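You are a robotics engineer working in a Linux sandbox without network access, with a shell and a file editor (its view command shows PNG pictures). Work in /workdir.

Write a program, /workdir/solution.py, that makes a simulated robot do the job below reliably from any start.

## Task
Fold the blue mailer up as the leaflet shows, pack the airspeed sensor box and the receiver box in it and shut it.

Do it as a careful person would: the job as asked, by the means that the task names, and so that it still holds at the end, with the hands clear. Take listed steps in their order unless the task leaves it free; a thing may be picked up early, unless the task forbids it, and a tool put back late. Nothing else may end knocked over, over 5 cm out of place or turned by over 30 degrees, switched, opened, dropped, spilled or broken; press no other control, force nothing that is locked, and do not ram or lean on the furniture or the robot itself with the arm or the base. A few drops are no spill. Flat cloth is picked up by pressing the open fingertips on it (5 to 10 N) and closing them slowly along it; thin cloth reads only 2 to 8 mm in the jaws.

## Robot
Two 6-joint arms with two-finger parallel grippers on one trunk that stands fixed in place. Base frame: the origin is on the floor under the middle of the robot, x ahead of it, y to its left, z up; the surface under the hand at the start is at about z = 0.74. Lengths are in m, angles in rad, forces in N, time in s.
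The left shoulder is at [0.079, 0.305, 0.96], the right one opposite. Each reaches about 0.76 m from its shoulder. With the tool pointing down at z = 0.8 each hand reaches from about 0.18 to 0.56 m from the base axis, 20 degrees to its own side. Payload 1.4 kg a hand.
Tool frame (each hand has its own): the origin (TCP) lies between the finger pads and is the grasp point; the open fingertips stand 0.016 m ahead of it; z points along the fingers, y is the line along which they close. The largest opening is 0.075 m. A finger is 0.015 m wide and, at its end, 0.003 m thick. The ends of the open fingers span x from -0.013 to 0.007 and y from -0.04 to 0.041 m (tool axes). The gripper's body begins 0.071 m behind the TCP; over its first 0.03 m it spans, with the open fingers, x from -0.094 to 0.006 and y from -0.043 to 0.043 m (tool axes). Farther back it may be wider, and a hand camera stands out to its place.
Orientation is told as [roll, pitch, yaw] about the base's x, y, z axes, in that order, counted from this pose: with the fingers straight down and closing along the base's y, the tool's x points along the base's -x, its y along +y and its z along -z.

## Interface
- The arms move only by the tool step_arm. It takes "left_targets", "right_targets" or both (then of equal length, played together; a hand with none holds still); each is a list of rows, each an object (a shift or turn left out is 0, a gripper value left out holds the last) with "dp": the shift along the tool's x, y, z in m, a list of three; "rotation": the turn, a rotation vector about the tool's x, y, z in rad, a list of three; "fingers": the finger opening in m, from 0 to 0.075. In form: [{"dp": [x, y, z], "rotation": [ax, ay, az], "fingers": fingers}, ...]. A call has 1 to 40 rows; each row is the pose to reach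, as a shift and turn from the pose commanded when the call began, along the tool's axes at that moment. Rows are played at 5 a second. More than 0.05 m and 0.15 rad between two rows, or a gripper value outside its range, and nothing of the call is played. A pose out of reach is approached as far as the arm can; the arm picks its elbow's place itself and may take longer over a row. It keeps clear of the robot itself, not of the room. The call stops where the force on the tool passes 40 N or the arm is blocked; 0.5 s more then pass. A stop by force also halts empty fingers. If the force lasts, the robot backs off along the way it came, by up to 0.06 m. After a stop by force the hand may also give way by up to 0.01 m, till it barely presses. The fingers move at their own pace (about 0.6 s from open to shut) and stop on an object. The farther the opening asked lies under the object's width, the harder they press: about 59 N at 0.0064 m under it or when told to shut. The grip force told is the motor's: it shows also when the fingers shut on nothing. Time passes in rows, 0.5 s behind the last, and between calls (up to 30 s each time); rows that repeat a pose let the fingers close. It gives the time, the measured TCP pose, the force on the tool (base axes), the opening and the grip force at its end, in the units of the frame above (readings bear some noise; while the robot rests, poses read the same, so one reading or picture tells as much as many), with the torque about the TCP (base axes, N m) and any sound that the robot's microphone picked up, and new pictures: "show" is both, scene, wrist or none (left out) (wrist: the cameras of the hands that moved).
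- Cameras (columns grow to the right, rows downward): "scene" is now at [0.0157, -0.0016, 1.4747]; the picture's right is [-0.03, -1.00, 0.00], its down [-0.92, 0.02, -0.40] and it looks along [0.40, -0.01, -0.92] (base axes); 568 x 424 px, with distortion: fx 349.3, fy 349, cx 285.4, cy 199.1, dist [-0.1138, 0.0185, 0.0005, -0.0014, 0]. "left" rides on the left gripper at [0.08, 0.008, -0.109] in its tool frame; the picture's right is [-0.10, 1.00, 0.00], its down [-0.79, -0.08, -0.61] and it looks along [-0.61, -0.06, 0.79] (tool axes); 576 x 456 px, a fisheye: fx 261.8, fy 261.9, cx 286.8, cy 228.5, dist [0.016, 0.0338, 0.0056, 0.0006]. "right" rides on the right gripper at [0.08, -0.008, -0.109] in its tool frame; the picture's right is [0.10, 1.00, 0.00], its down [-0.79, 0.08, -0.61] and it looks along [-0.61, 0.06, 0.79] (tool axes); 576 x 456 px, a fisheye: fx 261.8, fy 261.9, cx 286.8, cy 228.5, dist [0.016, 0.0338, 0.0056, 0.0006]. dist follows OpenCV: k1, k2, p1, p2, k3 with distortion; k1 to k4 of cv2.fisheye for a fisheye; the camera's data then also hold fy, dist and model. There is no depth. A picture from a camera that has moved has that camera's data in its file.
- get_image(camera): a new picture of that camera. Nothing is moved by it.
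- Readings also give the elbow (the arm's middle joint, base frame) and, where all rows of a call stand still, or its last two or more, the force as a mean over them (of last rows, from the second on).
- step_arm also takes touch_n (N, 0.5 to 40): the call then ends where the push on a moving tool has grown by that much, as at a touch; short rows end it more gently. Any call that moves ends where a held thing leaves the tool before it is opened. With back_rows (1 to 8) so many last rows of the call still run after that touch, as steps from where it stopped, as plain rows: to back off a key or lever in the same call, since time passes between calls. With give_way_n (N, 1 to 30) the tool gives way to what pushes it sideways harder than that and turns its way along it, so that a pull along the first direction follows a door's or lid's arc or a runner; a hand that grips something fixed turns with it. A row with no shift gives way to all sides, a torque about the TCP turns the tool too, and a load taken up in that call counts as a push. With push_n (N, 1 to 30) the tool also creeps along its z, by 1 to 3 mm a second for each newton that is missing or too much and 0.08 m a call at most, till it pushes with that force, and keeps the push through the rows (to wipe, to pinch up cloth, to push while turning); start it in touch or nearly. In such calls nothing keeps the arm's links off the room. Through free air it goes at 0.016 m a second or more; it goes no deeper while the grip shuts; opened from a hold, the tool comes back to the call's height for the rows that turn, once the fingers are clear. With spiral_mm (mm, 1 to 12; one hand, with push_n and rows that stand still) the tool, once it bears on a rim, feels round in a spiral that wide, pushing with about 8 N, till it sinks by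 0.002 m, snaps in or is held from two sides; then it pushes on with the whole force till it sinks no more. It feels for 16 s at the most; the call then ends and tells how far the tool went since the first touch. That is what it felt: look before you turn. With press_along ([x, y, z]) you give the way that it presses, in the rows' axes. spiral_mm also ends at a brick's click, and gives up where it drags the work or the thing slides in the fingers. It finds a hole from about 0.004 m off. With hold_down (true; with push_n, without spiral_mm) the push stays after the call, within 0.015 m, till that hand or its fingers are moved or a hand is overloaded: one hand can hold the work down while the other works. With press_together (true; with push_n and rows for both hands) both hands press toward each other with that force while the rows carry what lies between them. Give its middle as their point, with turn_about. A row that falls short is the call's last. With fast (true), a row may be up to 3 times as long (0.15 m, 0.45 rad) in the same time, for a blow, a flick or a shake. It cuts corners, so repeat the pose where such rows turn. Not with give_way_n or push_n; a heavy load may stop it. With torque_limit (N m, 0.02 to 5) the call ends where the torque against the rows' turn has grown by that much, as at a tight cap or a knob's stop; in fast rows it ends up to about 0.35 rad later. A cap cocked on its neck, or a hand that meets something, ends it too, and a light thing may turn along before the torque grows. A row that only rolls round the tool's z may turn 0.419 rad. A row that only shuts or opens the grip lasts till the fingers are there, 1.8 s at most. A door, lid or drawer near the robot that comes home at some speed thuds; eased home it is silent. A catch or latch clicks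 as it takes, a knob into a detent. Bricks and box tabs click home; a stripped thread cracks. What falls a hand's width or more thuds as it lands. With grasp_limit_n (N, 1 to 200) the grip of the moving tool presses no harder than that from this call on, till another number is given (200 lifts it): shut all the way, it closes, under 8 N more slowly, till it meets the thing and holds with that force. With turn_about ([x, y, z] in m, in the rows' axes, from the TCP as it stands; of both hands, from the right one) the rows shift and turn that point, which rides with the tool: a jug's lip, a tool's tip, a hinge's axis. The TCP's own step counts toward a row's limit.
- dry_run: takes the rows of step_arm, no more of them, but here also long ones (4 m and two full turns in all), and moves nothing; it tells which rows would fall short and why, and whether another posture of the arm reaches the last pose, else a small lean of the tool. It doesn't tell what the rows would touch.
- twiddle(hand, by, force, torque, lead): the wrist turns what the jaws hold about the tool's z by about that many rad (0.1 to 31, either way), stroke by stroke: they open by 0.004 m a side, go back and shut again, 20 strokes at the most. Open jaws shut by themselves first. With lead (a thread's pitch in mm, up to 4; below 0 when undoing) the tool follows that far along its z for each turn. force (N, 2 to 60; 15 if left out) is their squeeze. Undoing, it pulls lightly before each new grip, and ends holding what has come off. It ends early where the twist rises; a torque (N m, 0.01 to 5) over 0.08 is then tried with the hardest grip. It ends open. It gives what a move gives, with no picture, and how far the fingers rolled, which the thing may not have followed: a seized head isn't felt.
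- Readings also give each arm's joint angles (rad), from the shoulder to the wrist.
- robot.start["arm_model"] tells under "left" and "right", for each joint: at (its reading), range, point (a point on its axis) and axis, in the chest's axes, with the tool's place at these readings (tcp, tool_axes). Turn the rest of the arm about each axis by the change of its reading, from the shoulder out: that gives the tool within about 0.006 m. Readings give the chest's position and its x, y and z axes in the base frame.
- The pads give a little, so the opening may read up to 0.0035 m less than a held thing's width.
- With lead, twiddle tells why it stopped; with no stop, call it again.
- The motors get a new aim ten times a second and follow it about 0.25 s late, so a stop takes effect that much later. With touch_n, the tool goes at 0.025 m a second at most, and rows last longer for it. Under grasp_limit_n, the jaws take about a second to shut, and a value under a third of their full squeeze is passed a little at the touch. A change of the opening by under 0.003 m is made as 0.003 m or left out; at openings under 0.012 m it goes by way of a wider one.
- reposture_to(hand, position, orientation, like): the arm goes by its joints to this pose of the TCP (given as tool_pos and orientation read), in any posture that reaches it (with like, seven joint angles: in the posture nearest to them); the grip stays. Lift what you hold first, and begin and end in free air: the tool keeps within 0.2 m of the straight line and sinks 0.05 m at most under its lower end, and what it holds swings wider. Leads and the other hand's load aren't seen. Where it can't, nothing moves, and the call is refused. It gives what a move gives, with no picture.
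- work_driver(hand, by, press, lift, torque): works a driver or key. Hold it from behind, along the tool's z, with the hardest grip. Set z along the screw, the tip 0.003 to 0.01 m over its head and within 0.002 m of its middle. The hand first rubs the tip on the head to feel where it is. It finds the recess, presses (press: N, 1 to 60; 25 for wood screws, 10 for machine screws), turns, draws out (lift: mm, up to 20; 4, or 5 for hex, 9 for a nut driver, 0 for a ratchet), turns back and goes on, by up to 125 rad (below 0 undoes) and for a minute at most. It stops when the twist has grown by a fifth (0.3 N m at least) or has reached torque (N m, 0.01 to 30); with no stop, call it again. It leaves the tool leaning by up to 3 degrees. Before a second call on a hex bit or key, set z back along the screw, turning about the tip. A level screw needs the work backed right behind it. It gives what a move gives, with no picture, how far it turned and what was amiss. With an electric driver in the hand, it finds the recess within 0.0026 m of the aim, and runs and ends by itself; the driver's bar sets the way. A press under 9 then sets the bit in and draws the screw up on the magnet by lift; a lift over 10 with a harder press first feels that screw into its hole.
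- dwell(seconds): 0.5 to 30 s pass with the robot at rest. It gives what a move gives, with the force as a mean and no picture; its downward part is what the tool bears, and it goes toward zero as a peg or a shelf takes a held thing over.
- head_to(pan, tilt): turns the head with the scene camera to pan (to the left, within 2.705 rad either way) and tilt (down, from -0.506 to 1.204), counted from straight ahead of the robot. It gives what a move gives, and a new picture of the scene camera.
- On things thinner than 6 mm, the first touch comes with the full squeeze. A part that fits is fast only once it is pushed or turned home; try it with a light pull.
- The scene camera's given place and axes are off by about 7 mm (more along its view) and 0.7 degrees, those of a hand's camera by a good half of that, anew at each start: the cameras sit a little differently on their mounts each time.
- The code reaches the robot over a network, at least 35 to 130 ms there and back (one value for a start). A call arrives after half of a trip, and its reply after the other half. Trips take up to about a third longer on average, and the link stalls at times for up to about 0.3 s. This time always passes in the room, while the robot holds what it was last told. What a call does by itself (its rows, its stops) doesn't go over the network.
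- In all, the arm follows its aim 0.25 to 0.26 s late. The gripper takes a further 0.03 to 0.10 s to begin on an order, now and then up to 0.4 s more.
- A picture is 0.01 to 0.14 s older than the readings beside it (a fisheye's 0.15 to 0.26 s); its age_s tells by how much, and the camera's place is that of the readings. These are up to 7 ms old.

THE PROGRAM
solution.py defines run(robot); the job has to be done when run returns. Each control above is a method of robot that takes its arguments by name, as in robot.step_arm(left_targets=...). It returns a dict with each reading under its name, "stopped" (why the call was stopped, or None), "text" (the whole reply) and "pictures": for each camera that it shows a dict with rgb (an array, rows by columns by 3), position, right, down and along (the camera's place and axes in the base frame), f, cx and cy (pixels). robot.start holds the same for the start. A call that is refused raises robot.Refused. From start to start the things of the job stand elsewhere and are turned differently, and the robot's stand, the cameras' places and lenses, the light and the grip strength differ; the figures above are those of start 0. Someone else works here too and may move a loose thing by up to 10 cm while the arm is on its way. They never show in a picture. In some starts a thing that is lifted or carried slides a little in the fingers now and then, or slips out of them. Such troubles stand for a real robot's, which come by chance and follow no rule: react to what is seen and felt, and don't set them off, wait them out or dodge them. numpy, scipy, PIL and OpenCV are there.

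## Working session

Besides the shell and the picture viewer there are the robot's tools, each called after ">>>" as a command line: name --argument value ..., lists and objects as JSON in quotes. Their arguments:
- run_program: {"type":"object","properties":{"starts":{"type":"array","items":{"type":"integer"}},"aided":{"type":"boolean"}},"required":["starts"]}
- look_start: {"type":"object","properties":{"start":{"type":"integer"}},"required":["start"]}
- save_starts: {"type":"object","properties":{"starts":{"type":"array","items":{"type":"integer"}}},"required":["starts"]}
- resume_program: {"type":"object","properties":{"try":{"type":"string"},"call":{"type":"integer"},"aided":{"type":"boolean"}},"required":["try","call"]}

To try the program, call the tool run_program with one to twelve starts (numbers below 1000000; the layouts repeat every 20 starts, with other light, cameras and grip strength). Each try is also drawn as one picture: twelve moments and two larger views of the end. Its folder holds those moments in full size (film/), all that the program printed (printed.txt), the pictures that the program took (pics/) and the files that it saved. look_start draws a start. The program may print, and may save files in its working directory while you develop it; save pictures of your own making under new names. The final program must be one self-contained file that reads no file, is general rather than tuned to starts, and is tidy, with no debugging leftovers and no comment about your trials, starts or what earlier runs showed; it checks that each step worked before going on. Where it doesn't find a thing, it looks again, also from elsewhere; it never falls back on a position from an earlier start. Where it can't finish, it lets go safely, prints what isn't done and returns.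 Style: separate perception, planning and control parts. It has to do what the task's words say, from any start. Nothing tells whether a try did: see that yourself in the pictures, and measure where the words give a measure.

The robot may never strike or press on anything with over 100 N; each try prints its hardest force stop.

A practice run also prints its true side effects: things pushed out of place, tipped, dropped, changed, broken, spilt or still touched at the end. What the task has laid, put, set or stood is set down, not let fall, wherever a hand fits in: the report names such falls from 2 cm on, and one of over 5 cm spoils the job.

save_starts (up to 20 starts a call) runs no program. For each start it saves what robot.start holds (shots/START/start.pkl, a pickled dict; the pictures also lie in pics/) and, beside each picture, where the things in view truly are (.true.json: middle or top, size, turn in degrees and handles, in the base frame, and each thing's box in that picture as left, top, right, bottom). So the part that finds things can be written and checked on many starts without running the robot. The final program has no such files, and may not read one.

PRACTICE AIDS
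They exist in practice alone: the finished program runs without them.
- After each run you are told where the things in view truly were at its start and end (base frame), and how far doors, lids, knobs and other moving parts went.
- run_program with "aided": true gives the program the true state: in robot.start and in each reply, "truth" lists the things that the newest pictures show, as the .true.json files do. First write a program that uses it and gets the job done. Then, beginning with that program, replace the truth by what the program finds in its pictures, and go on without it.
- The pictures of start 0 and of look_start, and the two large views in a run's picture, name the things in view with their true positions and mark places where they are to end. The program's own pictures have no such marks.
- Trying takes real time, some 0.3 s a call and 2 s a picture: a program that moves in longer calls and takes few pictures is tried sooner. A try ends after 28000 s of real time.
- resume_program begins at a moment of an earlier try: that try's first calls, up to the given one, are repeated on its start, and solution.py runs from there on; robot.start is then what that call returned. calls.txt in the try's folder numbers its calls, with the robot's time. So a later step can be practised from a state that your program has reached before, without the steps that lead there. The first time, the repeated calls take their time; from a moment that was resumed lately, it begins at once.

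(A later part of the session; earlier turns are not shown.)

```bash
cd /workdir && cat src/p6_job.py
```

```text
# ----------------------------------------------------------------------------------------
# The job: moves that the steps are made of
# ----------------------------------------------------------------------------------------

def named(hand, **angles):
    """Angles or ranges by crease, with the side panels taken on that hand's side."""
    return {name if name in PANELS else f"{hand} {name.replace('_', ' ')}": value for name, value in angles.items()}


class Bench:
    """Keeps track of the mailer and the boxes, and moves the hands among them."""

    def __init__(self, robot):
        self.arms = Arms(robot)
        self.items = [Item("airspeed sensor box", "white", vec(76, 48, 19)), Item("receiver box", "yellow", vec(64, 42, 18))]
        self.mailer = self.clear = None
        self.holder = None      # the hand that presses the mailer down, while one does
        self.grip = None        # where the wing is pinched, while it is
        self.doubts = {}        # creases that may have moved since the last look, and their ranges

    # Moving

    def placed(self, hand, aims):
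        return [each.for_hand(hand).moved(self.mailer.pose) for each in aims]

    def move(self, hand, *aims, **options):
        """Plays aims that were planned in the mailer frame."""
        self.arms.play({hand: self.placed(hand, aims)}, **options)

    def lift(self, hand, height):
        here = self.arms[hand].aim
        self.arms.play({hand: [here.shifted(0, 0, 0), here.shifted(0, 0, height)]}, stride=25, rest=0)

    def withdraw(self, *hands, lookout=LOOKOUT):
        """From free air to the places that the mailer is looked at from."""
        x, y, yaw = self.mailer.place
        stand = flat_frame(np.clip(x, 390, 450), np.clip(y, -130, 130), np.clip(yaw, -10, 10))
        goals = {hand: lookout.for_hand(hand).moved(stand) for hand in hands}
        try:
            self.arms.play({hand: [goal] for hand, goal in goals.items()}, rest=3)
        except Trouble:
            if lookout is not LOOKOUT:
                raise
            for hand, goal in goals.items():
                self.arms[hand].skip_to(goal)
        for hand in hands:
            if self.arms[hand].adrift:
                self.arms.resync(hand)

    def back_off(self, hand):
        """Lets go and draws the fingers out of wherever they are."""
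        arm = self.arms[hand]
        self.grip = None
        if arm.opening - arm.aim.opening > 30:
            with suppress(Trouble):
                self.arms.play({hand: arm.aim.shifted(0, 0, GRASP_HEIGHT + CARD - arm.aim.point[2]).landing()}, stride=15)
        if arm.opening < 70:
            with suppress(Trouble):
                here = arm.aim.shifted(*arm.miss).opened(min(arm.opening + 20, 75) if arm.opening > 1 else 0)
                self.arms.play({hand: [here]}, rest=4, grasp_limit_n=200)
        if arm.aim.point[2] < 135 or arm.opening < 70:
            for _ in range(2):
                with suppress(Trouble):
                    self.arms.play({hand: [arm.aim.backed(45)]}, stride=20, rest=0)
            with suppress(Trouble):
                self.lift(hand, max(110 - arm.aim.point[2], 0))

    def hold(self, hand, press):
        """Presses the mailer down with one hand."""
        over = press.shifted(0, 0, 60 if self.mailer["front"] < 20 else 100)
        if self.wings_in():
            self.move(hand, over.shifted(-45, 0, 10), rest=0)
        self.hover(hand, over)
        self.holder = hand
        self.move(hand, press.shifted(0, 0, 25), rest=0)
        self.move(hand, *replace(press, point=press.point + 2 * Z).landing(), rest=2)
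        if abs(self.arms[hand].miss[2]) > 10:
            raise Trouble("the finger that holds the mailer has not come down in its place")

    def let_go(self, height=105):
        hand, self.holder = self.holder, None
        self.lift(hand, height)
        if self.wings_in():
            self.arms.play({hand: [self.arms[hand].aim.shifted(-45, 0, 5)]}, rest=0)

    def is_flat(self):
        return self.mailer["back"] < 15

    def wings_in(self):
        return self.mailer["left wing"] + self.mailer["right wing"] > 60

    # Looking

    def views(self, hands=HANDS):
        return [View(self.arms, hand, self.arms.picture(hand)) for hand in hands]

    def expect(self, hand, **changes):
        """Notes where creases should now stand: the likeliest angle, the least and the most."""
        changes = named(hand, **changes)
        self.mailer = self.mailer.folded({name: angles[0] for name, angles in changes.items()})
        self.doubts.update({name: angles[1:] for name, angles in changes.items()})

    def look(self, views):
        """Updates the mailer and returns how far it is from where it was."""
        before, lift = self.mailer.place, 0.2 if self.grip is None else 2
        found, share = follow_mailer(views, self.mailer, self.doubts, lift)
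        if share < 0.35:
            found, share = search_mailer(views, self.mailer, self.doubts, lift)
        if share < 0.3:
            raise Trouble("the mailer is not to be made out")
        shift = norm((found.place - before) * [1, 1, 2])
        if len(views) == 1 and shift < 6:
            found = replace(found, place=(found.place + before) / 2)
        self.mailer, self.doubts = found, {}
        return shift

    def glance(self, hand, most=30):
        """Makes sure with one camera that the mailer is about where it was."""
        shift = self.look(self.views([hand]))
        if shift > most:
            raise Trouble("the mailer has moved")
        return shift

    def hover(self, hand, *aims):
        """Brings a hand over its work, following the mailer if that has shifted a little."""
        for _ in range(3):
            self.move(hand, *aims, rest=3)
            if self.glance(hand) < 8:
                return
            aims = aims[-1:]
        raise Trouble("the mailer does not keep its place")

    def look_round(self):
        """Views from the lookouts and from elsewhere."""
        views = []
        for lookout in OTHER_LOOKOUTS:
            with suppress(Trouble):
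                self.withdraw(*HANDS, lookout=lookout)
                views += self.views()
        self.withdraw(*HANDS)
        return views + self.views()

    def take_stock(self):
        """Brings both hands clear and finds out how things stand."""
        if self.holder:
            self.withdraw(OTHER[self.holder])
            self.let_go()
        views = []
        if not self.is_flat():
            self.withdraw(*HANDS)
            with suppress(Trouble):
                self.withdraw(*HANDS, lookout=SIDE_LOOKOUT)
                views = self.views()
        self.withdraw(*HANDS)
        views += self.views()
        try:
            self.look(views)
        except Trouble:
            self.look(self.look_round())
        lost = [item for item in self.items if not item.packed and (item.place is None or has_left(views, item))]
        if lost:
            views = self.look_round()
        for item in lost:
            if not self.sight_packed(item, views):
                with suppress(Trouble):
                    item.place = find_item(views, item, self.clear, self.mailer)

    # The boxes

    def sight(self, item, hand):
        """Finds a box that is near a hand and returns how far it is from where it was thought to be."""
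        before, item.place = item.place, None
        item.place = find_item(self.views([hand]), item, TABLE.around(before, 130) & self.clear, least=0.35)
        return norm(item.place[:2] - before[:2])

    def sight_packed(self, item, views):
        item.place = find_packed(views, item, self.mailer)
        item.packed = item.place is not None
        return item.packed

    def pick(self, item):
        """Takes a box and returns the hand that holds it."""
        hand = choose_hand(self.arms, item.place)
        if not hand:
            raise Trouble(f"the {item} is out of reach")
        arm = self.arms[hand]
        if not self.is_flat():
            self.move(hand, beside_mailer(item.place[0] - self.mailer.place[0]).opened(75), rest=0)
        self.arms.play({hand: [grasp(hand, item.place, 75).opened(75)]}, rest=3)
        if self.sight(item, hand) > 25:
            raise Trouble(f"the {item} has moved")
        jaws = grasp(hand, item.place, GRASP_HEIGHT).opened(item.size[1] + 20)
        self.arms.play({hand: [jaws.shifted(0, 0, 30), *jaws.landing()]}, rest=2)
        if arm.miss[2] > 7 or self.sight(item, hand) > 10:
            raise Trouble(f"the {item} is not between the fingers")
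        self.arms.play({hand: [jaws.opened(0)]}, rest=4, grasp_limit_n=10)
        self.check_grip(hand, item)
        return hand

    def check_grip(self, hand, item):
        if abs(self.arms[hand].opening - item.size[1]) > 6:
            item.place = None
            raise Trouble(f"the {item} is not in the jaws")

    def carry(self, hand, item, way):
        """Takes the held box straight up and along a way."""
        here = self.arms[hand].aim
        item.place = None
        self.arms.play({hand: [here.shifted(0, 0, way[0].point[2] - here.point[2]), *way]}, stride=22, rest=3, holding=True)
        self.check_grip(hand, item)

    def set_down(self, hand, item, jaws, clearance):
        """Lowers the held box till it rests, and lets go of it."""
        arm, (*above, jaws) = self.arms[hand], jaws.pushing(0, 0, -1).landing()
        self.arms.play({hand: above[:2]}, stride=20, rest=3, holding=True)
        if arm.miss[2] < 5:
            self.arms.play({hand: [*above[2:], jaws]}, stride=20, rest=2, holding=True)
        self.check_grip(hand, item)
        self.arms.play({hand: [arm.aim.shifted(0, 0, arm.miss[2]).opened(item.size[1] + clearance)]}, rest=2, grasp_limit_n=200)
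        self.lift(hand, 100)
        item.place = grasped_place(jaws)


# ----------------------------------------------------------------------------------------
# The job: its steps and their order
# ----------------------------------------------------------------------------------------

MOST_TRIES = 4


class Job(Bench):
    """Does whatever the state of the mailer and the boxes calls for next."""

    def __init__(self, robot):
        super().__init__(robot)
        self.flat_place = self.work_place = None
        self.latched = []       # the sides whose tabs have clicked home
        self.strained = set()   # the walls that have been pulled askew by their ears
        self.tries = Counter()

    # Getting ready

    def survey(self):
        """Finds everything on the table and calibrates the arms on the flat blank."""
        views = []
        for pose in SURVEY:
            self.arms.play({hand: [pose.for_hand(hand)] for hand in HANDS}, rest=3)
            views += self.views()
        for hand in HANDS:
            fit_mount([view for view in views if view.arm is self.arms[hand]])
        blank, share = find_blank(views)
        for arm in self.arms.arm.values():
            if share < 0.7:
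                arm.calibrate(0 * arm.errors)
            arm.restate()
        if share < 0.7:
            raise Trouble("the blank is not to be made out")
        for item in self.items:
            item.place = find_item(views, item)
        self.mailer, self.clear = blank, find_clear_table(views, blank, self.items)
        self.flat_place, self.work_place = choose_places(self.clear)
        self.feel_table()

    def press_blank(self, goal):
        """Sets a fingertip of each hand on the flat blank and returns their ways to a place."""
        paths = {hand: [each.for_hand(hand) for each in dragging(self.mailer.place * flip, goal * flip, self.is_flat())]
                 for hand, flip in zip(HANDS, (vec(1, 1, 1), vec(1, -1, -1)))}
        self.arms.play({hand: [path[0].shifted(0, 0, 50)] for hand, path in paths.items()}, rest=0)
        self.arms.play({hand: path[0].pushing(0, 0, -6).landing() for hand, path in paths.items()}, rest=2)
        return paths

    def feel_table(self):
        """Takes the fingertips' height from a touch."""
        paths = self.press_blank(self.mailer.place)
        for arm in self.arms.arm.values():
            arm.sag += np.clip(arm.miss[2] - 1.2, -5, 5)
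            arm.calibrate(arm.errors)
            arm.restate()
        self.arms.play({hand: [path[0].shifted(0, 0, 70)] for hand, path in paths.items()}, rest=0)

    def set_aside(self, item):
        spot = self.better_spot(item)
        hand = self.pick(item)
        jaws = grasp(hand, spot, GRASP_HEIGHT)
        self.carry(hand, item, [jaws.shifted(0, 0, 24)])
        self.set_down(hand, item, jaws, 20)
        self.leave_box(hand)

    def leave_box(self, hand):
        if not self.is_flat():
            self.move(hand, beside_mailer(-20).opened(75), rest=0)

    def drag_mailer(self):
        goal = self.right_place()
        self.arms.play({hand: path + [path[-1], path[-1].pushing(0, 0, -3), path[-1].shifted(0, 0, 10), path[-1].shifted(0, 0, 70)]
                        for hand, path in self.press_blank(goal).items()}, rest=0)
        self.mailer = replace(self.mailer, place=self.mailer.place + 0.85 * (goal - self.mailer.place))

    def shift_mailer(self):
        """Slides the mailer back to its place by its front wall."""
        jaws = astride_front_wall(self.mailer["front"])
        hand = HANDS[int(self.mailer.place[1] < 4 * self.mailer.place[2])]
        self.withdraw(OTHER[hand], lookout=OTHER_LOOKOUTS[-1])
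        self.hover(hand, jaws.backed(75).shifted(-20, 40, 0).opened(45), jaws.backed(60).opened(45))
        self.move(hand, jaws.opened(45), stride=20)
        self.move(hand, jaws, rest=4)
        self.mailer = replace(self.mailer, place=self.work_place)
        self.move(hand, jaws.pushing(0, 0, -0.5), stride=12, rest=3, holding=True)
        self.move(hand, jaws.opened(30), rest=3)
        self.move(hand, jaws.opened(30).backed(70), rest=0)

    # The back and front walls

    def pry(self, hand, pry):
        self.hover(hand, pry.hover().shifted(0, 0, 40), pry.hover())
        self.move(hand, *pry.touch(), rest=0)
        _, out, height = self.arms[hand].miss @ self.mailer.pose[:3, :3] * [1, SIGN[hand], 1]
        self.move(hand, *pry.lift(out, height), rest=3)

    def pry_wing(self):
        self.hold("right", HOLD_LID)
        self.pry("left", PRY_WING)
        self.expect("left", wing=(11, -3, 35))

    def take_wing(self):
        """Pinches the lid's left wing."""
        back, lid, wing = (self.mailer[name] for name in ("back", "lid", "left wing"))
        if back < 15:
            self.hover("left", scooping_wing(147, 50))
            self.move("left", *scooping_wing(144, 1, 0.5).landing(), rest=0)
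            self.move("left", scooping_wing(119, 1, 0.5), stride=10)
            self.move("left", on_wing(0, 42, 119, -1, 4, 24, 12), on_wing(0, 42, 109, -1, 14, 24, 12), stride=8)
            self.move("left", on_wing(0, 42, z=7, opening=14), on_wing(0, 42), stride=4, rest=4)
        else:
            jaws = on_wing(back, wing, opening=45, lid=lid)
< truncated lines 338-399 >
...ll, (92, 104, 116, 128, 138)), on_front_wall(142, 2.5)]), 4)
        self.arms.wait(30)
        self.move(hand, on_front_wall(120, 0.4), on_front_wall(95, 0.2), on_front_wall(70, 0))
        self.lift(hand, 60)
        self.expect(hand, front=(84, 0, 95), back=(self.mailer["back"], 55, 95))

    # The sides

    def fold_ears(self, hand):
        self.hold(OTHER[hand], HOLD_FLOOR)
        self.glance(hand, most=12)
        self.move(hand, BESIDE_EARS, rest=0)
        for wall in self.open_ears(hand):
            fold, leave = folding_ear(wall, self.mailer[wall])
            self.move(hand, *fold[:3], rest=2)
            self.move(hand, *fold[3:6], stride=12, rest=0)
            self.move(hand, *fold[6:], stride=12)
            self.arms.wait(25)
            self.move(hand, *leave, stride=20)
            self.expect(hand, **{wall: (75, 50, 95), wall + "_ear": (96, -10, 120)})
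            self.strained.add(wall)
        self.move(hand, BESIDE_EARS, rest=0)

    def straighten_walls(self, hand):
        self.hold(OTHER[hand], HOLD_FLOOR)
        self.glance(hand, most=12)
        self.move(hand, BESIDE_EARS, rest=0)
        for wall in self.leaning_walls():
            self.move(hand, *straightening(wall), stride=20)
            self.expect(hand, **{wall: (84, 50, 95)})
            self.strained.discard(wall)
        self.move(hand, BESIDE_EARS, rest=0)

    def fold_side(self, hand):
        """Raises a side's outer wall, rolls its inner wall over the ears and presses its tabs home."""
        self.hold(OTHER[hand], HOLD_FLOOR)
        self.glance(hand, most=12)
        for _ in range(3):
            if self.mailer[hand + " outer"] < 15 and self.bend(hand) < 8:
                self.pry(hand, PRY_SIDE)
                self.expect(hand, inner=(15, -3, 45), top=(2, 0, 6))
                self.glance(hand)
        self.arms.play({self.holder: [self.arms[self.holder].aim.pushing(0, 0, -13)]}, rest=0)
        stands = self.mailer[hand + " outer"] > 84
        if not stands:
            self.roll_side(hand)
        if self.latch_side(hand) or stands:
            self.latched.append(hand)
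            self.mailer = self.mailer.folded(named(hand, top=80, inner=99, back_ear=90, front_ear=90))
            self.expect(hand, outer=(90, 40, 95))
        else:
            self.expect(hand, outer=(48, -3, 95), top=(50, 0, 85), inner=(64, -3, 110))
        if len(self.latched) < 2:
            self.expect(hand, front=(88, 60, 95), back=(88, 60, 95))
        else:
            self.mailer = self.mailer.folded(dict(front=89.5, back=89.5))

    def roll_side(self, hand):
        outer, bend = self.mailer[hand + " outer"], self.bend(hand)
        if outer < 15:
            self.move(hand, scooping_side(240, 45), scooping_side(238, 8))
            self.move(hand, scooping_side(234, 1, 2), scooping_side(214, 1, 2), scooping_side(207, 10), under_side(20, 6, 18), stride=12)
            self.move(hand, *raising_side(20), stride=20)
        elif bend < 70:
            start = under_side(outer, 8, bend - 8)
            self.move(hand, start.shifted(0, 45, 30), start.shifted(0, 30, -5), start, *raising_side(outer), stride=20)
        else:
            start = round_side(outer, 18, bend - 18, 38)
            wide = start.shifted(0, 0, 10).opened(min(start.opening + 22, 75))
            self.move(hand, wide.backed(70), wide, start, round_side((outer + 87) / 2, 18, bend - 18, 38), stride=20)
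        for step in rolling_side(bend - 15):
            self.move(hand, step, stride=20, rest=0)
        self.move(hand, astride_side(30, 26, 83, 3), astride_side(17, 28, 82, 3), stride=10, rest=2)

    def latch_side(self, hand):
        """Squeezes a rolled side and pushes it down; tells whether its tabs clicked."""
        arm, clicks = self.arms[hand], self.arms.clicks
        astride = arm.aim.point[2] < 63
        self.arms.play({self.holder: [self.arms[self.holder].aim.shifted(0, 0, 7), *self.placed(self.holder, [OVER_FLOOR])],
                        hand: self.placed(hand, [astride_side(17, 40, 88, 3)]) if astride else [arm.aim]})
        if not astride:
            self.move(hand, astride_side(95, 40, 84), astride_side(17, 40, 84), stride=20)
        for pinch in (30, 200, 200):
            self.move(hand, astride_side(17, 0, 88), rest=9, grasp_limit_n=pinch)
            if arm.opening < 10.5:
                break
            self.move(hand, astride_side(14, 24, 84, 2), rest=3)
        for pinch in (5, 8, 6, 10):
            self.move(hand, astride_side(17, 14), astride_side(36, 14), stride=8, rest=2, grasp_limit_n=200)
            self.move(hand, astride_side(36, 0), rest=6)
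            self.move(hand, astride_side(36, 0), rest=3, grasp_limit_n=pinch)
            height = 36
            for down in range(2 * pinch - 2, 2 * pinch + 14, 3):
                self.move(hand, astride_side(height, 0, down=down), rest=2)
                height += arm.miss[2]
                if self.arms.clicks > clicks or height < 9:
                    break
            self.move(hand, astride_side(max(height, 9), 0), rest=1)
            if self.arms.clicks > clicks:
                break
        if self.arms.clicks == clicks:
            self.move(self.holder, *HOLD_FLOOR.landing()[-2:])
        self.move(hand, astride_side(arm.aim.point[2], 30), rest=3, grasp_limit_n=200)
        self.move(hand, astride_side(95, 30))
        return self.arms.clicks > clicks

    # Packing and shutting

    def fold_wing(self, hand):
        self.hold(OTHER[hand], HOLD_FLOOR_FRONT)
        self.glance(hand, most=12)
        near, rub, fold, leave = folding_wing(self.mailer[hand + " wing"])
        self.move(hand, *near)
        self.arms.track(hand, self.placed(hand, rub), 4, np.outer(X, X))
        self.move(hand, *fold)
        self.arms.wait(15)
        self.move(hand, *leave, rest=0)
        self.expect(hand, wing=(98, -5, 125), lid=(-2, -20, 20))

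    def pack(self, item):
        if item.place is None:
            raise Trouble(f"the {item} is not to be seen")
        passage, (entry, over, jaws) = beside_mailer(item.place[0] - self.mailer.place[0]), packing()
        side = hand = self.pick(item)
        for other in self.items:
            if other.packed:
                side = HANDS[int(apply(inv(self.mailer.pose), [*other.place[:2], 0])[1] > 0)]
        self.carry(hand, item, self.placed(hand, [passage, entry]))
        self.glance(hand, most=60)
        self.carry(hand, item, self.placed(side, over))
        self.set_down(hand, item, *self.placed(side, [jaws]), 7)
        self.sight_packed(item, self.views([hand]))
        self.arms.play({hand: [self.arms[hand].aim.shifted(-70, 0, 15)]}, rest=0)

    def fold_tuck(self):
        hand, tuck = self.lid_hand(), self.mailer["tuck"]
        jaws = on_tuck(tuck, self.mailer["lid"], 40)
        self.move(hand, aim(0, 170, 260, 90, 0, 45, 40), jaws.backed(60), jaws)
        self.move(hand, jaws.opened(0), rest=4)
        self.move(hand, *(on_tuck(angle, lid, down=4) for angle, lid in ((20, 2), (45, 5), (65, 8), (82, 9)) if angle > tuck))
        self.arms.wait(10)
        self.move(hand, on_tuck(50, 4, down=1))
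        self.move(hand, on_tuck(50, 4, 40), rest=3)
        self.move(hand, on_tuck(50, 4, 40).backed(70), rest=0)
        self.expect(hand, tuck=(40, -5, 80), lid=(0, -15, 20))

    def shut_lid(self):
        hand, lid = self.lid_hand(), self.mailer["lid"]
        self.hold(OTHER[hand], HOLD_FRONT_EDGE)
        near, bend = bending_tuck(lid, self.mailer["tuck"])
        self.move(hand, *near)
        self.move(hand, *bend, stride=12, rest=1)
        if self.arms[hand].miss @ (X - Z) > 6:
            raise Trouble("the finger has slipped off the tuck flap")
        self.holder, leave = None, [HOLD_FRONT_EDGE.shifted(0, 0, 4), HOLD_FRONT_EDGE.shifted(-30, 60, 25)]
        self.arms.play({hand: self.placed(hand, shutting(lid)), OTHER[hand]: self.placed(OTHER[hand], leave)}, rest=3)
        self.leave_lid(hand)

    def press_lid(self):
        hand = self.lid_hand()
        self.hover(hand, on_lid(self.mailer["lid"], 10, 60, gap=70))
        self.move(hand, on_lid(self.mailer["lid"], 10, 60, gap=8))
        self.move(hand, *PRESS_LID, PRESS_LID[-1].pushing(0, 0, -10), stride=8, rest=3)
        self.leave_lid(hand)

    def leave_lid(self, hand):
        if norm(self.arms[hand].miss) > 25:
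            raise Trouble("the lid does not go down")
        self.move(hand, on_lid(90, 10, 60), on_lid(90, 10, 60, gap=60), rest=0)
        self.expect(hand, lid=(91, -8, 95), tuck=(88, 20, 110))

    def lid_hand(self):
        return HANDS[int(self.mailer.place[1] < 0)]

    # How things stand

    def right_place(self):
        """Where the next step needs the mailer."""
        if self.mailer["back"] < 62:
            return self.flat_place if self.is_flat() else self.flat_place + [35, 0, 0]
        item = next((item for item in self.items if not item.packed), None)
        if item and item.place is not None and self.wings_in() and (hand := choose_hand(self.arms, item.place)):
            room = room_to_grasp(hand, item, self.work_place)
            if min(room, room_to_grasp(hand, item, self.mailer.place)) < 0:
                return self.work_place - np.clip(35 - room, 0, 110) * SIGN[hand] * Y
        return self.work_place

    def is_in_place(self):
        return (abs(self.mailer.place - self.right_place()) < ((9, 15, 4) if self.is_flat() else (14, 25, 7))).all()

    def is_handy(self, item):
        """Whether a box can be fetched with room to spare once the mailer is folded."""
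        hand = choose_hand(self.arms, item.place, lean=3)
        return hand and room_to_grasp(hand, item, self.work_place) > 60

    def better_spot(self, item):
        """Where to set a box that is in the way or not handy; None if it may stay, or if there is no room."""
        if item.place is None or len(self.latched) == 2:
            return None
        needed = wanted = work_zone(self.work_place)
        if self.is_flat():
            needed = wanted = wanted | flat_zone(self.flat_place)
            if not self.is_in_place():
                needed = drag_zone(self.mailer.place, self.flat_place)
        zones = [needed | wanted | fetch_zone(self.work_place)]
        if (TABLE.cover([item.corners(item.place, margin=-5)]) & needed).any():
            zones += [needed | wanted, needed]
        elif not (self.is_flat() and self.is_in_place()) or self.is_handy(item):
            return None
        others = [other.corners(other.place) for other in self.items if other is not item and other.place is not None]
        clear = self.clear & ~TABLE.cover([*others, *self.mailer.faces()], 4)
        spots = (choose_spot(self.arms, item, clear, zone) for zone in zones)
        return next((spot for spot in spots if spot is not None), None)

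    def open_ears(self, hand):
        flat_side = self.mailer[hand + " outer"] < 15
        return [wall for wall in ("back", "front") if flat_side and self.mailer[f"{hand} {wall} ear"] < 80]

    def leaning_walls(self):
        return [wall for wall in ("back", "front") if wall in self.strained or self.mailer[wall] < 80]

    def bend(self, hand):
        """How far a side's inner wall is turned against its outer wall."""
        return self.mailer[hand + " top"] + self.mailer[hand + " inner"]

    def open_steps(self):
        """The steps that are still needed, in their order, each with its arguments."""
        if self.mailer is None:
            yield self.survey,
            return
        mailer = self.mailer
        self.latched = [hand for hand in self.latched if mailer[hand + " outer"] > 80]
        for item in self.items:
            if self.tries[self.title(self.set_aside, item)] < MOST_TRIES and self.better_spot(item) is not None:
                yield self.set_aside, item
        if not self.is_in_place() and mailer["lid"] < 60:
            yield self.drag_mailer if mailer["front"] < 62 else self.shift_mailer,
        if self.is_flat() and mailer["left wing"] < 7:
            yield self.pry_wing,
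        if mailer["back"] < 62 or mailer["front"] < 20:
            yield self.fold_back_wall,
        if mailer["front"] < 62:
            yield self.fold_front_wall,
        for hand in HANDS[::-1]:
            if self.open_ears(hand):
                yield self.fold_ears, hand
        flat_sides = [hand for hand in HANDS if mailer[hand + " outer"] < 15]
        if self.leaning_walls() and flat_sides and self.tries[self.title(self.straighten_walls, flat_sides[0])] < 2:
            yield self.straighten_walls, flat_sides[0]
        for hand in HANDS:
            if hand not in self.latched:
                yield self.fold_side, hand
        for hand in HANDS:
            if mailer[hand + " wing"] < 87 and not any(item.packed for item in self.items):
                yield self.fold_wing, hand
        for item in self.items:
            if not item.packed:
                yield self.pack, item
        if mailer["tuck"] < 30 and mailer["lid"] < 62:
            yield self.fold_tuck,
        if mailer["lid"] < 84:
            yield self.shut_lid if mailer["lid"] < 62 else self.press_lid,

    @staticmethod
    def title(step, *arguments):
        return " ".join([step.__name__.replace("_", " "), *(f"({each})" for each in arguments)])

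    def attempt(self, step, *arguments):
        """Does a step, gets clear if it goes wrong, and looks at what came of it."""
        title = self.title(step, *arguments)
        self.tries[title] += 1
        if self.tries[title] > (2 * MOST_TRIES if step in (self.drag_mailer, self.shift_mailer) else MOST_TRIES):
            raise Trouble(f"{title} does not succeed")
        try:
            step(*arguments)
        except Trouble as trouble:
            print(f"{title}: {trouble}")
            for hand in HANDS:
                if hand != self.holder:
                    self.back_off(hand)
            self.doubt_all()
        if self.mailer is not None:
            self.take_stock()

    def give_up(self, reason):
        for hand in HANDS:
            self.back_off(hand)
        print(f"Gave up: {reason}. Not done:", ", ".join(self.title(*step) for step in self.open_steps()))

    def doubt_all(self):
        """Any crease that is not locked may have moved."""
        if len(self.latched) < 2:
            self.doubts.update(front=(-3, 95), back=(-3, 95))
        self.doubts.update(lid=(-20, 95), tuck=(-5, 110))
        for hand in HANDS:
            self.doubts.update(named(hand, wing=(-8, 120)))
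            if hand not in self.latched and self.mailer and self.mailer["front"] > 60:
                self.doubts.update(named(hand, back_ear=(-10, 120), front_ear=(-10, 120),
                                         outer=(-3, 95), top=(0, 85), inner=(-3, 110)))


def run(robot):
    job = Job(robot)
    try:
        while step := next(job.open_steps(), None):
            job.attempt(*step)
    except Exception as trouble:
        job.give_up(trouble)
```

>>> run_program --starts '[27,29,36,39,40,41,42,43,44,45,46,47]' --aided true

```text
start 27: the program ran to its end; ended at 955 s after 437 calls; force stops 0; side effects: none; picture: runs/108_start27/film.png
truly, at the start (base frame, m): blue mailer middle [0.422, 0.048, 0.741], turned -83.0 degrees; airspeed sensor box middle [0.621, 0.273, 0.749], turned 85.0 degrees; blue mailer inside top [0.426, 0.048, 0.743], turned -83.0 degrees; receiver box middle [0.667, -0.115, 0.749], turned 167.0 degrees; clamp bar middle [0.437, -0.515, 0.746], turned -90.0 degrees; battery pack middle [0.457, -0.365, 0.75], turned -86.0 degrees; leading edge strip middle [0.467, 0.475, 0.765], turned 0.0 degrees; spruce stringer middle [0.467, 0.522, 0.758], turned 0.0 degrees; carbon tube middle [0.467, 0.562, 0.759], turned 0.0 degrees; strip holder middle [0.467, 0.48, 0.75], turned -90.0 degrees; trailing edge strip middle [0.467, 0.412, 0.76], turned 0.0 degrees; peg strip middle [0.437, -0.665, 0.749], turned -90.0 degrees; blue mailer left inner wall middle [0.399, 0.241, 0.741], turned to 0.0 degrees (shut 90.0, open 0.0); autopilot middle [0.562, -0.365, 0.748], turned -180.0 degrees; blue mailer left wall top middle [0.403, 0.207, 0.741], turned to 0.0 degrees (shut 90.0, open 0.0); blue mailer left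 front ear middle [0.322, 0.152, 0.741], turned to -0.0 degrees (shut 90.0, open 0.0)
truly, at the end (base frame, m): blue mailer right wall top middle [0.41, -0.073, 0.805], turned to 80.1 degrees (shut 90.0, open 0.0); blue mailer left wall top middle [0.412, 0.107, 0.805], turned to 79.3 degrees (shut 90.0, open 0.0); blue mailer right outer wall middle [0.41, -0.077, 0.773], turned to 89.6 degrees (shut 90.0, open 0.0); blue mailer right inner wall middle [0.41, -0.07, 0.775], turned to 99.2 degrees (shut 90.0, open 0.0); blue mailer left outer wall middle [0.412, 0.11, 0.773], turned to 89.7 degrees (shut 90.0, open 0.0); blue mailer left inner wall middle [0.412, 0.103, 0.775], turned to 100.0 degrees (shut 90.0, open 0.0); blue mailer lid middle [0.411, 0.017, 0.802], turned to 91.2 degrees (shut 90.0, open 0.0); blue mailer front wall middle [0.354, 0.017, 0.773], turned to 89.2 degrees (shut 90.0, open 0.0); battery pack middle [0.457, -0.365, 0.75], turned -86.0 degrees; trailing edge strip middle [0.467, 0.412, 0.76], turned 0.0 degrees; leading edge strip middle [0.467, 0.475, 0.765], turned 0.0 degrees; autopilot middle [0.562, -0.365, 0.748], turned -180.0 degrees; strip holder middle [0.467, 0.48, 0.75], turned -90.0 degrees; satellite antenna middle [0.652, -0.365, 0.773], turned -90.0 degrees; clamp bar middle [0.437, -0.515, 0.746], turned -90.0 degrees; antenna holder middle [0.652, -0.365, 0.75], turned -90.0 degrees
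truly, parts that move: blue mailer left inner wall turns from 90 (shut) to 0 (open) degrees: 0 at the start, 0 to 110.5 on the way, 100 at the end; blue mailer left wall top turns from 90 (shut) to 0 (open) degrees: 0 at the start, 0 to 90.1 on the way, 79.3 at the end; blue mailer left front ear turns from 90 (shut) to 0 (open) degrees: -0 at the start, -11.2 to 163.2 on the way, 89.5 at the end; blue mailer left outer wall turns from 90 (shut) to 0 (open) degrees: -0 at the start, -0 to 91.1 on the way, 89.7 at the end; blue mailer right front ear turns from 90 (shut) to 0 (open) degrees: -0 at the start, -11.2 to 162 on the way, 89.5 at the end; blue mailer right inner wall turns from 90 (shut) to 0 (open) degrees: 0 at the start, 0 to 110.4 on the way, 99.2 at the end; blue mailer front wall turns from 90 (shut) to 0 (open) degrees: 0 at the start, 0 to 140.3 on the way, 89.2 at the end; blue mailer right wall top turns from 90 (shut) to 0 (open) degrees: 0 at the start, -0.1 to 98.9 on the way, 80.1 at the end
survey @0 (421 48 7) 
drag_mailer @36 (304 19 6) 
drag_mailer @42 (283 16 5) 
set_aside white @48 (283 15 5) 
set_aside yellow @61 (283 16 5) 
pry_wing @74 (284 16 5) lW=10
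fold_back_wall @87 (409 18 1) lW=1 B=82 L=1 F=35
fold_front_wall @135 (410 18 1) B=82 F=84
fold_ears right @163 (410 18 1) B=72 F=77 rBE=93 rFE=97
fold_ears left @189 (410 18 1) B=74 F=75 lBE=93 lFE=98
straighten_walls left @215 (410 18 1) B=84 F=84
  look 273  TRUE rFE=82 EST rFE=96
fold_side left @233 (405 23 -0) B=87 F=87 lO=90
fold_side right @273 (402 21 1) rO=90
fold_wing left @312 (402 20 0) lW=94 L=-2
fold_wing right @337 (402 21 1) L=-2 rW=98
pack white @363 (402 19 1) 
pack yellow @385 (402 19 1) 
fold_tuck @407 (404 18 -0) L=1 T=39
shut_lid @421 (409 17 -0) L=91 T=85
DONE 437 t955

start 29: the program ran to its end; ended at 986 s after 442 calls; force stops 0; side effects: none; picture: runs/108_start29/film.png
truly, at the start (base frame, m): blue mailer middle [0.315, -0.036, 0.741], turned -68.0 degrees; airspeed sensor box middle [0.467, 0.218, 0.749], turned -48.0 degrees; blue mailer inside top [0.319, -0.035, 0.743], turned -68.0 degrees; receiver box middle [0.572, -0.236, 0.749], turned -75.0 degrees; clamp bar middle [0.337, -0.615, 0.746], turned -90.0 degrees; battery pack middle [0.357, -0.465, 0.75], turned -86.0 degrees; carbon tube middle [0.367, 0.462, 0.759], turned 0.0 degrees; autopilot middle [0.462, -0.465, 0.748], turned -180.0 degrees; spruce stringer middle [0.367, 0.422, 0.758], turned 0.0 degrees; leading edge strip middle [0.367, 0.375, 0.765], turned 0.0 degrees; strip holder middle [0.367, 0.38, 0.75], turned -90.0 degrees; trailing edge strip middle [0.367, 0.312, 0.76], turned 0.0 degrees; satellite antenna middle [0.552, -0.465, 0.773], turned -90.0 degrees; peg strip middle [0.337, -0.765, 0.749], turned -90.0 degrees; antenna holder middle [0.552, -0.465, 0.75], turned -90.0 degrees; blue mailer right inner wall middle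 [0.387, -0.217, 0.741], turned to 0.0 degrees (shut 90.0, open 0.0)
truly, at the end (base frame, m): blue mailer left wall top middle [0.414, 0.05, 0.805], turned to 79.6 degrees (shut 90.0, open 0.0); blue mailer right wall top middle [0.425, -0.13, 0.805], turned to 80.2 degrees (shut 90.0, open 0.0); blue mailer left outer wall middle [0.413, 0.053, 0.773], turned to 89.7 degrees (shut 90.0, open 0.0); blue mailer right outer wall middle [0.426, -0.134, 0.773], turned to 89.6 degrees (shut 90.0, open 0.0); blue mailer left inner wall middle [0.414, 0.046, 0.775], turned to 99.6 degrees (shut 90.0, open 0.0); blue mailer right inner wall middle [0.425, -0.126, 0.775], turned to 99.0 degrees (shut 90.0, open 0.0); blue mailer lid middle [0.42, -0.04, 0.802], turned to 91.2 degrees (shut 90.0, open 0.0); blue mailer front wall middle [0.363, -0.044, 0.773], turned to 89.2 degrees (shut 90.0, open 0.0); trailing edge strip middle [0.367, 0.312, 0.76], turned 0.0 degrees; leading edge strip middle [0.367, 0.375, 0.765], turned 0.0 degrees; battery pack middle [0.357, -0.465, 0.75], turned -86.0 degrees; strip holder middle [0.367, 0.38, 0.75], turned -90.0 degrees; autopilot middle [0.462, -0.465, 0.748], turned -180.0 degrees; spruce stringer middle [0.367, 0.422, 0.758], turned 0.0 degrees; antenna holder middle [0.552, -0.465, 0.75], turned -90.0 degrees; carbon tube middle [0.367, 0.462, 0.759], turned 0.0 degrees
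truly, parts that move: blue mailer right inner wall turns from 90 (shut) to 0 (open) degrees: 0 at the start, 0 to 107.7 on the way, 99 at the end; blue mailer right outer wall turns from 90 (shut) to 0 (open) degrees: -0 at the start, -7.3 to 90.5 on the way, 89.6 at the end; blue mailer right front ear turns from 90 (shut) to 0 (open) degrees: -0 at the start, -11.8 to 164.1 on the way, 89.5 at the end; blue mailer right wall top turns from 90 (shut) to 0 (open) degrees: 0 at the start, -0.2 to 99.2 on the way, 80.2 at the end; blue mailer left back ear turns from 90 (shut) to 0 (open) degrees: 0 at the start, -13.5 to 154.3 on the way, 89.5 at the end; blue mailer left inner wall turns from 90 (shut) to 0 (open) degrees: 0 at the start, 0 to 110.2 on the way, 99.6 at the end; blue mailer left wall top turns from 90 (shut) to 0 (open) degrees: 0 at the start, -0.1 to 90.3 on the way, 79.6 at the end; blue mailer left outer wall turns from 90 (shut) to 0 (open) degrees: -0 at the start, -0 to 91.1 on the way, 89.7 at the end
survey @0 (315 -36 22) 
drag_mailer @36 (273 -51 11) 
drag_mailer @42 (269 -46 4) 
set_aside white @48 (268 -47 4) 
set_aside yellow @61 (268 -46 4) 
pry_wing @74 (269 -47 4) lW=9
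fold_back_wall @87 (410 -44 2) lW=0 B=84 L=1 F=33
fold_front_wall @135 (411 -44 2) B=84 F=83
fold_ears right @163 (411 -44 2) B=75 F=76 rBE=94 rFE=99
fold_ears left @189 (411 -44 2) B=75 F=76 lBE=92 lFE=97
straighten_walls left @215 (412 -44 3) B=84 F=83
  look 279  TRUE rFE=82 EST rFE=95
fold_side left @233 (408 -43 2) B=87 F=87 lO=90
fold_side right @279 (408 -43 3) rO=90
fold_wing left @317 (408 -44 2) lW=96 L=-2
fold_wing right @342 (408 -43 2) L=-2 rW=99
pack white @368 (408 -44 2) 
pack yellow @390 (408 -44 2) 
fold_tuck @412 (411 -41 3) L=4 T=42
shut_lid @426 (419 -40 4) L=92 T=85
DONE 442 t986

start 36: the program ran to its end; ended at 907 s after 424 calls; force stops 0; side effects: none; picture: runs/108_start36/film.png
truly, at the start (base frame, m): blue mailer middle [0.33, 0.063, 0.741], turned -112.0 degrees; airspeed sensor box middle [0.541, 0.311, 0.749], turned 151.0 degrees; blue mailer inside top [0.334, 0.061, 0.743], turned -112.0 degrees; receiver box middle [0.476, -0.178, 0.749], turned 22.0 degrees; blue mailer right outer wall middle [0.283, -0.053, 0.741], turned to -0.0 degrees (shut 90.0, open 0.0); blue mailer right wall top middle [0.27, -0.086, 0.741], turned to 0.0 degrees (shut 90.0, open 0.0); blue mailer right front ear middle [0.207, -0.011, 0.741], turned to -0.0 degrees (shut 90.0, open 0.0); blue mailer right inner wall middle [0.257, -0.117, 0.741], turned to 0.0 degrees (shut 90.0, open 0.0); blue mailer right back ear middle [0.367, -0.076, 0.741], turned to 0.0 degrees (shut 90.0, open 0.0); blue mailer front wall middle [0.249, 0.096, 0.741], turned to 0.0 degrees (shut 90.0, open 0.0); blue mailer back wall middle [0.412, 0.029, 0.741], turned to -0.0 degrees (shut 90.0, open 0.0); leading edge strip middle [0.417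, 0.525, 0.765], turned 0.0 degrees; trailing edge strip middle [0.417, 0.462, 0.76], turned 0.0 degrees; blue mailer right lid wing middle [0.453, -0.101, 0.741], turned to 0.0 degrees (shut 90.0, open 0.0); spruce stringer middle [0.417, 0.572, 0.758], turned 0.0 degrees; strip holder middle [0.417, 0.53, 0.75], turned -90.0 degrees
truly, at the end (base frame, m): blue mailer right wall top middle [0.427, -0.032, 0.805], turned to 80.5 degrees (shut 90.0, open 0.0); blue mailer left wall top middle [0.43, 0.149, 0.805], turned to 79.8 degrees (shut 90.0, open 0.0); blue mailer right outer wall middle [0.427, -0.035, 0.773], turned to 89.6 degrees (shut 90.0, open 0.0); blue mailer right inner wall middle [0.428, -0.028, 0.775], turned to 98.8 degrees (shut 90.0, open 0.0); blue mailer left outer wall middle [0.431, 0.152, 0.773], turned to 89.6 degrees (shut 90.0, open 0.0); blue mailer left inner wall middle [0.43, 0.145, 0.775], turned to 99.5 degrees (shut 90.0, open 0.0); blue mailer lid middle [0.429, 0.058, 0.802], turned to 91.2 degrees (shut 90.0, open 0.0); blue mailer front wall middle [0.372, 0.059, 0.773], turned to 89.2 degrees (shut 90.0, open 0.0); battery pack middle [0.407, -0.315, 0.75], turned -86.0 degrees; trailing edge strip middle [0.417, 0.462, 0.76], turned 0.0 degrees; autopilot middle [0.512, -0.315, 0.748], turned -180.0 degrees; leading edge strip middle [0.417, 0.525, 0.765], turned 0.0 degrees; strip holder middle [0.417, 0.53, 0.75], turned -90.0 degrees; satellite antenna middle [0.602, -0.315, 0.773], turned -90.0 degrees; antenna holder middle [0.602, -0.315, 0.75], turned -90.0 degrees; spruce stringer middle [0.417, 0.572, 0.758], turned 0.0 degrees
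truly, parts that move: blue mailer right outer wall turns from 90 (shut) to 0 (open) degrees: -0 at the start, -3.9 to 90.5 on the way, 89.6 at the end; blue mailer right wall top turns from 90 (shut) to 0 (open) degrees: 0 at the start, -0.2 to 98.3 on the way, 80.5 at the end; blue mailer right front ear turns from 90 (shut) to 0 (open) degrees: -0 at the start, -13.4 to 165.6 on the way, 89.5 at the end; blue mailer right inner wall turns from 90 (shut) to 0 (open) degrees: 0 at the start, 0 to 106.4 on the way, 98.8 at the end; blue mailer right back ear turns from 90 (shut) to 0 (open) degrees: 0 at the start, -9.9 to 154.7 on the way, 89.5 at the end; blue mailer front wall turns from 90 (shut) to 0 (open) degrees: 0 at the start, 0 to 141.4 on the way, 89.2 at the end; blue mailer back wall turns from 90 (shut) to 0 (open) degrees: -0 at the start, -0 to 91.2 on the way, 91.2 at the end; blue mailer right lid wing turns from 90 (shut) to 0 (open) degrees: 0 at the start, 0 to 163.1 on the way, 97.7 at the end
survey @0 (329 64 -22) 
drag_mailer @36 (276 82 -6) 
drag_mailer @42 (270 72 4) 
set_aside yellow @48 (270 73 4) 
pry_wing @61 (270 72 4) lW=11
fold_back_wall @74 (415 61 1) lW=7 B=82 L=1 F=35
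fold_front_wall @122 (415 61 1) B=80 F=85
fold_ears right @150 (415 62 1) B=74 F=78 rBE=93 rFE=100
fold_ears left @176 (415 62 2) B=74 F=75 lBE=92 lFE=99
straighten_walls left @202 (415 62 2) B=82 F=85
fold_side left @220 (413 63 1) B=87 F=87 lO=90
fold_side right @261 (411 63 1) rO=90
fold_wing left @299 (412 62 1) lW=95 L=-2
fold_wing right @324 (412 62 1) L=-2 rW=98
pack white @350 (412 62 1) 
pack yellow @372 (412 63 1) 
fold_tuck @394 (416 61 -0) L=1 T=38
shut_lid @408 (428 60 -1) L=91 T=103
DONE 424 t907

start 39: the program ran to its end; ended at 922 s after 422 calls; force stops 0; side effects: none; picture: runs/108_start39/film.png
truly, at the start (base frame, m): blue mailer middle [0.287, 0.049, 0.741], turned -99.0 degrees; airspeed sensor box middle [0.513, 0.283, 0.749], turned 126.0 degrees; blue mailer inside top [0.291, 0.048, 0.743], turned -99.0 degrees; receiver box middle [0.457, -0.19, 0.749], turned 178.0 degrees; carbon tube middle [0.367, 0.562, 0.759], turned 0.0 degrees; spruce stringer middle [0.367, 0.522, 0.758], turned 0.0 degrees; leading edge strip middle [0.367, 0.475, 0.765], turned 0.0 degrees; strip holder middle [0.367, 0.48, 0.75], turned -90.0 degrees; trailing edge strip middle [0.367, 0.412, 0.76], turned 0.0 degrees; battery pack middle [0.357, -0.365, 0.75], turned -86.0 degrees; clamp bar middle [0.337, -0.515, 0.746], turned -90.0 degrees; autopilot middle [0.462, -0.365, 0.748], turned -180.0 degrees; satellite antenna middle [0.552, -0.365, 0.773], turned -90.0 degrees; peg strip middle [0.337, -0.665, 0.749], turned -90.0 degrees; blue mailer left inner wall middle [0.317, 0.24, 0.741], turned to 0.0 degrees (shut 90.0, open 0.0); antenna holder middle [0.552, -0.365, 0.75], turned -90.0 degrees
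truly, at the end (base frame, m): blue mailer right wall top middle [0.425, -0.073, 0.805], turned to 80.3 degrees (shut 90.0, open 0.0); blue mailer left wall top middle [0.415, 0.108, 0.805], turned to 80.4 degrees (shut 90.0, open 0.0); blue mailer left outer wall middle [0.415, 0.111, 0.773], turned to 89.6 degrees (shut 90.0, open 0.0); blue mailer right outer wall middle [0.425, -0.076, 0.773], turned to 89.6 degrees (shut 90.0, open 0.0); blue mailer right inner wall middle [0.425, -0.069, 0.775], turned to 99.0 degrees (shut 90.0, open 0.0); blue mailer left inner wall middle [0.416, 0.104, 0.775], turned to 98.9 degrees (shut 90.0, open 0.0); blue mailer lid middle [0.42, 0.018, 0.802], turned to 91.2 degrees (shut 90.0, open 0.0); blue mailer front wall middle [0.363, 0.015, 0.773], turned to 89.2 degrees (shut 90.0, open 0.0); battery pack middle [0.357, -0.365, 0.75], turned -86.0 degrees; trailing edge strip middle [0.367, 0.412, 0.76], turned 0.0 degrees; autopilot middle [0.462, -0.365, 0.748], turned -180.0 degrees; satellite antenna middle [0.552, -0.365, 0.773], turned -90.0 degrees; leading edge strip middle [0.367, 0.475, 0.765], turned 0.0 degrees; antenna holder middle [0.552, -0.365, 0.75], turned -90.0 degrees; strip holder middle [0.367, 0.48, 0.75], turned -90.0 degrees; clamp bar middle [0.337, -0.515, 0.746], turned -90.0 degrees
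truly, parts that move: blue mailer left inner wall turns from 90 (shut) to 0 (open) degrees: 0 at the start, 0 to 110.5 on the way, 98.9 at the end; blue mailer left outer wall turns from 90 (shut) to 0 (open) degrees: -0 at the start, -0 to 91.1 on the way, 89.6 at the end; blue mailer left wall top turns from 90 (shut) to 0 (open) degrees: 0 at the start, 0 to 90.9 on the way, 80.4 at the end; blue mailer left back ear turns from 90 (shut) to 0 (open) degrees: 0 at the start, -12.9 to 155.8 on the way, 89.5 at the end; blue mailer right inner wall turns from 90 (shut) to 0 (open) degrees: 0 at the start, 0 to 108.1 on the way, 99 at the end; blue mailer right wall top turns from 90 (shut) to 0 (open) degrees: 0 at the start, -0.2 to 99.1 on the way, 80.3 at the end; blue mailer right back ear turns from 90 (shut) to 0 (open) degrees: 0 at the start, -12.9 to 157.6 on the way, 89.5 at the end; blue mailer left front ear turns from 90 (shut) to 0 (open) degrees: -0 at the start, -13.8 to 165.4 on the way, 89.5 at the end
survey @0 (286 49 -9) 
drag_mailer @36 (270 25 -0) 
drag_mailer @42 (269 19 6) 
set_aside yellow @48 (268 20 6) 
pry_wing @61 (269 20 6) lW=11
fold_back_wall @74 (416 21 3) lW=0 B=83 L=1 F=34
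fold_front_wall @122 (417 20 3) B=84 F=83
fold_ears right @150 (417 21 3) B=75 F=77 rBE=94 rFE=98
fold_ears left @176 (417 20 3) B=73 F=76 lBE=93 lFE=99
straighten_walls left @202 (417 20 4) B=82 F=85
fold_side left @220 (413 20 3) B=87 F=88 lO=90
fold_side right @259 (412 20 4) rO=90
fold_wing left @297 (411 19 4) lW=98 L=-2
fold_wing right @322 (411 19 4) L=-2 rW=99
pack white @348 (411 18 4) 
pack yellow @370 (411 19 4) 
  look 406  TRUE T=39 EST T=45
fold_tuck @392 (414 18 3) L=1 T=39
  look 422  TRUE T=88 EST T=108
shut_lid @406 (419 19 3) L=91 T=88
DONE 422 t921

start 40: the program ran to its end; ended at 987 s after 458 calls; force stops 0; side effects: none; picture: runs/108_start40/film.png
truly, at the start (base frame, m): blue mailer middle [0.315, -0.169, 0.741], turned -75.0 degrees; airspeed sensor box middle [0.493, 0.107, 0.749], turned -1.0 degrees; blue mailer inside top [0.319, -0.168, 0.743], turned -75.0 degrees; receiver box middle [0.515, -0.366, 0.749], turned -86.0 degrees; spruce stringer middle [0.367, 0.372, 0.758], turned 0.0 degrees; carbon tube middle [0.367, 0.412, 0.759], turned 0.0 degrees; leading edge strip middle [0.367, 0.325, 0.765], turned 0.0 degrees; strip holder middle [0.367, 0.33, 0.75], turned -90.0 degrees; trailing edge strip middle [0.367, 0.262, 0.76], turned 0.0 degrees; battery pack middle [0.357, -0.515, 0.75], turned -86.0 degrees; clamp bar middle [0.337, -0.665, 0.746], turned -90.0 degrees; blue mailer right front ear middle [0.262, -0.303, 0.741], turned to -0.0 degrees (shut 90.0, open 0.0); blue mailer right inner wall middle [0.367, -0.356, 0.741], turned to 0.0 degrees (shut 90.0, open 0.0); blue mailer right wall top middle [0.358, -0.323, 0.741], turned to 0.0 degrees (shut 90.0, open 0.0); autopilot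 middle [0.462, -0.515, 0.748], turned -180.0 degrees; blue mailer right outer wall middle [0.348, -0.29, 0.741], turned to -0.0 degrees (shut 90.0, open 0.0)
truly, at the end (base frame, m): blue mailer left wall top middle [0.42, -0.002, 0.805], turned to 79.6 degrees (shut 90.0, open 0.0); blue mailer right wall top middle [0.422, -0.182, 0.805], turned to 80.3 degrees (shut 90.0, open 0.0); blue mailer right outer wall middle [0.422, -0.186, 0.773], turned to 89.6 degrees (shut 90.0, open 0.0); blue mailer left outer wall middle [0.42, 0.001, 0.773], turned to 89.7 degrees (shut 90.0, open 0.0); blue mailer right inner wall middle [0.422, -0.178, 0.775], turned to 99.0 degrees (shut 90.0, open 0.0); blue mailer left inner wall middle [0.42, -0.006, 0.775], turned to 99.6 degrees (shut 90.0, open 0.0); blue mailer lid middle [0.421, -0.092, 0.802], turned to 91.2 degrees (shut 90.0, open 0.0); blue mailer front wall middle [0.364, -0.093, 0.773], turned to 89.2 degrees (shut 90.0, open 0.0); trailing edge strip middle [0.367, 0.262, 0.76], turned 0.0 degrees; leading edge strip middle [0.367, 0.325, 0.765], turned 0.0 degrees; battery pack middle [0.357, -0.515, 0.75], turned -86.0 degrees; strip holder middle [0.367, 0.33, 0.75], turned -90.0 degrees; autopilot middle [0.462, -0.515, 0.748], turned -180.0 degrees; satellite antenna middle [0.552, -0.515, 0.773], turned -90.0 degrees; antenna holder middle [0.552, -0.515, 0.75], turned -90.0 degrees; carbon tube middle [0.367, 0.412, 0.759], turned 0.0 degrees
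truly, parts that move: blue mailer right front ear turns from 90 (shut) to 0 (open) degrees: -0 at the start, -12.7 to 163.8 on the way, 89.5 at the end; blue mailer right inner wall turns from 90 (shut) to 0 (open) degrees: 0 at the start, 0 to 106.9 on the way, 99 at the end; blue mailer right wall top turns from 90 (shut) to 0 (open) degrees: 0 at the start, -0.1 to 99.3 on the way, 80.3 at the end; blue mailer right outer wall turns from 90 (shut) to 0 (open) degrees: -0 at the start, -5.8 to 90.4 on the way, 89.6 at the end; blue mailer back wall turns from 90 (shut) to 0 (open) degrees: -0 at the start, -0 to 91.2 on the way, 91.2 at the end; blue mailer front wall turns from 90 (shut) to 0 (open) degrees: 0 at the start, 0 to 141 on the way, 89.2 at the end; blue mailer right back ear turns from 90 (shut) to 0 (open) degrees: 0 at the start, -13.6 to 156.8 on the way, 89.5 at the end; blue mailer left outer wall turns from 90 (shut) to 0 (open) degrees: -0 at the start, -0 to 90.8 on the way, 89.7 at the end
survey @0 (314 -169 15) 
drag_mailer @36 (279 -119 13) 
drag_mailer @42 (270 -99 8) 
set_aside white @48 (270 -99 8) 
set_aside yellow @61 (270 -99 8) 
pry_wing @74 (270 -99 8) lW=10
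fold_back_wall @87 (414 -95 2) lW=1 B=84 L=1 F=33
fold_front_wall @135 (416 -95 3) B=84 F=84
fold_ears right @163 (416 -95 3) B=75 F=78 rBE=94 rFE=98
fold_ears left @189 (416 -95 3) B=73 F=76 lBE=94 lFE=95
straighten_walls left @215 (416 -96 3) B=84 F=85
  look 277  TRUE rFE=82 EST rFE=96
fold_side left @233 (416 -94 2) B=87 F=88 lO=90
fold_side right @277 (416 -96 4) rO=90
fold_wing left @315 (416 -96 4) lW=99 L=-2
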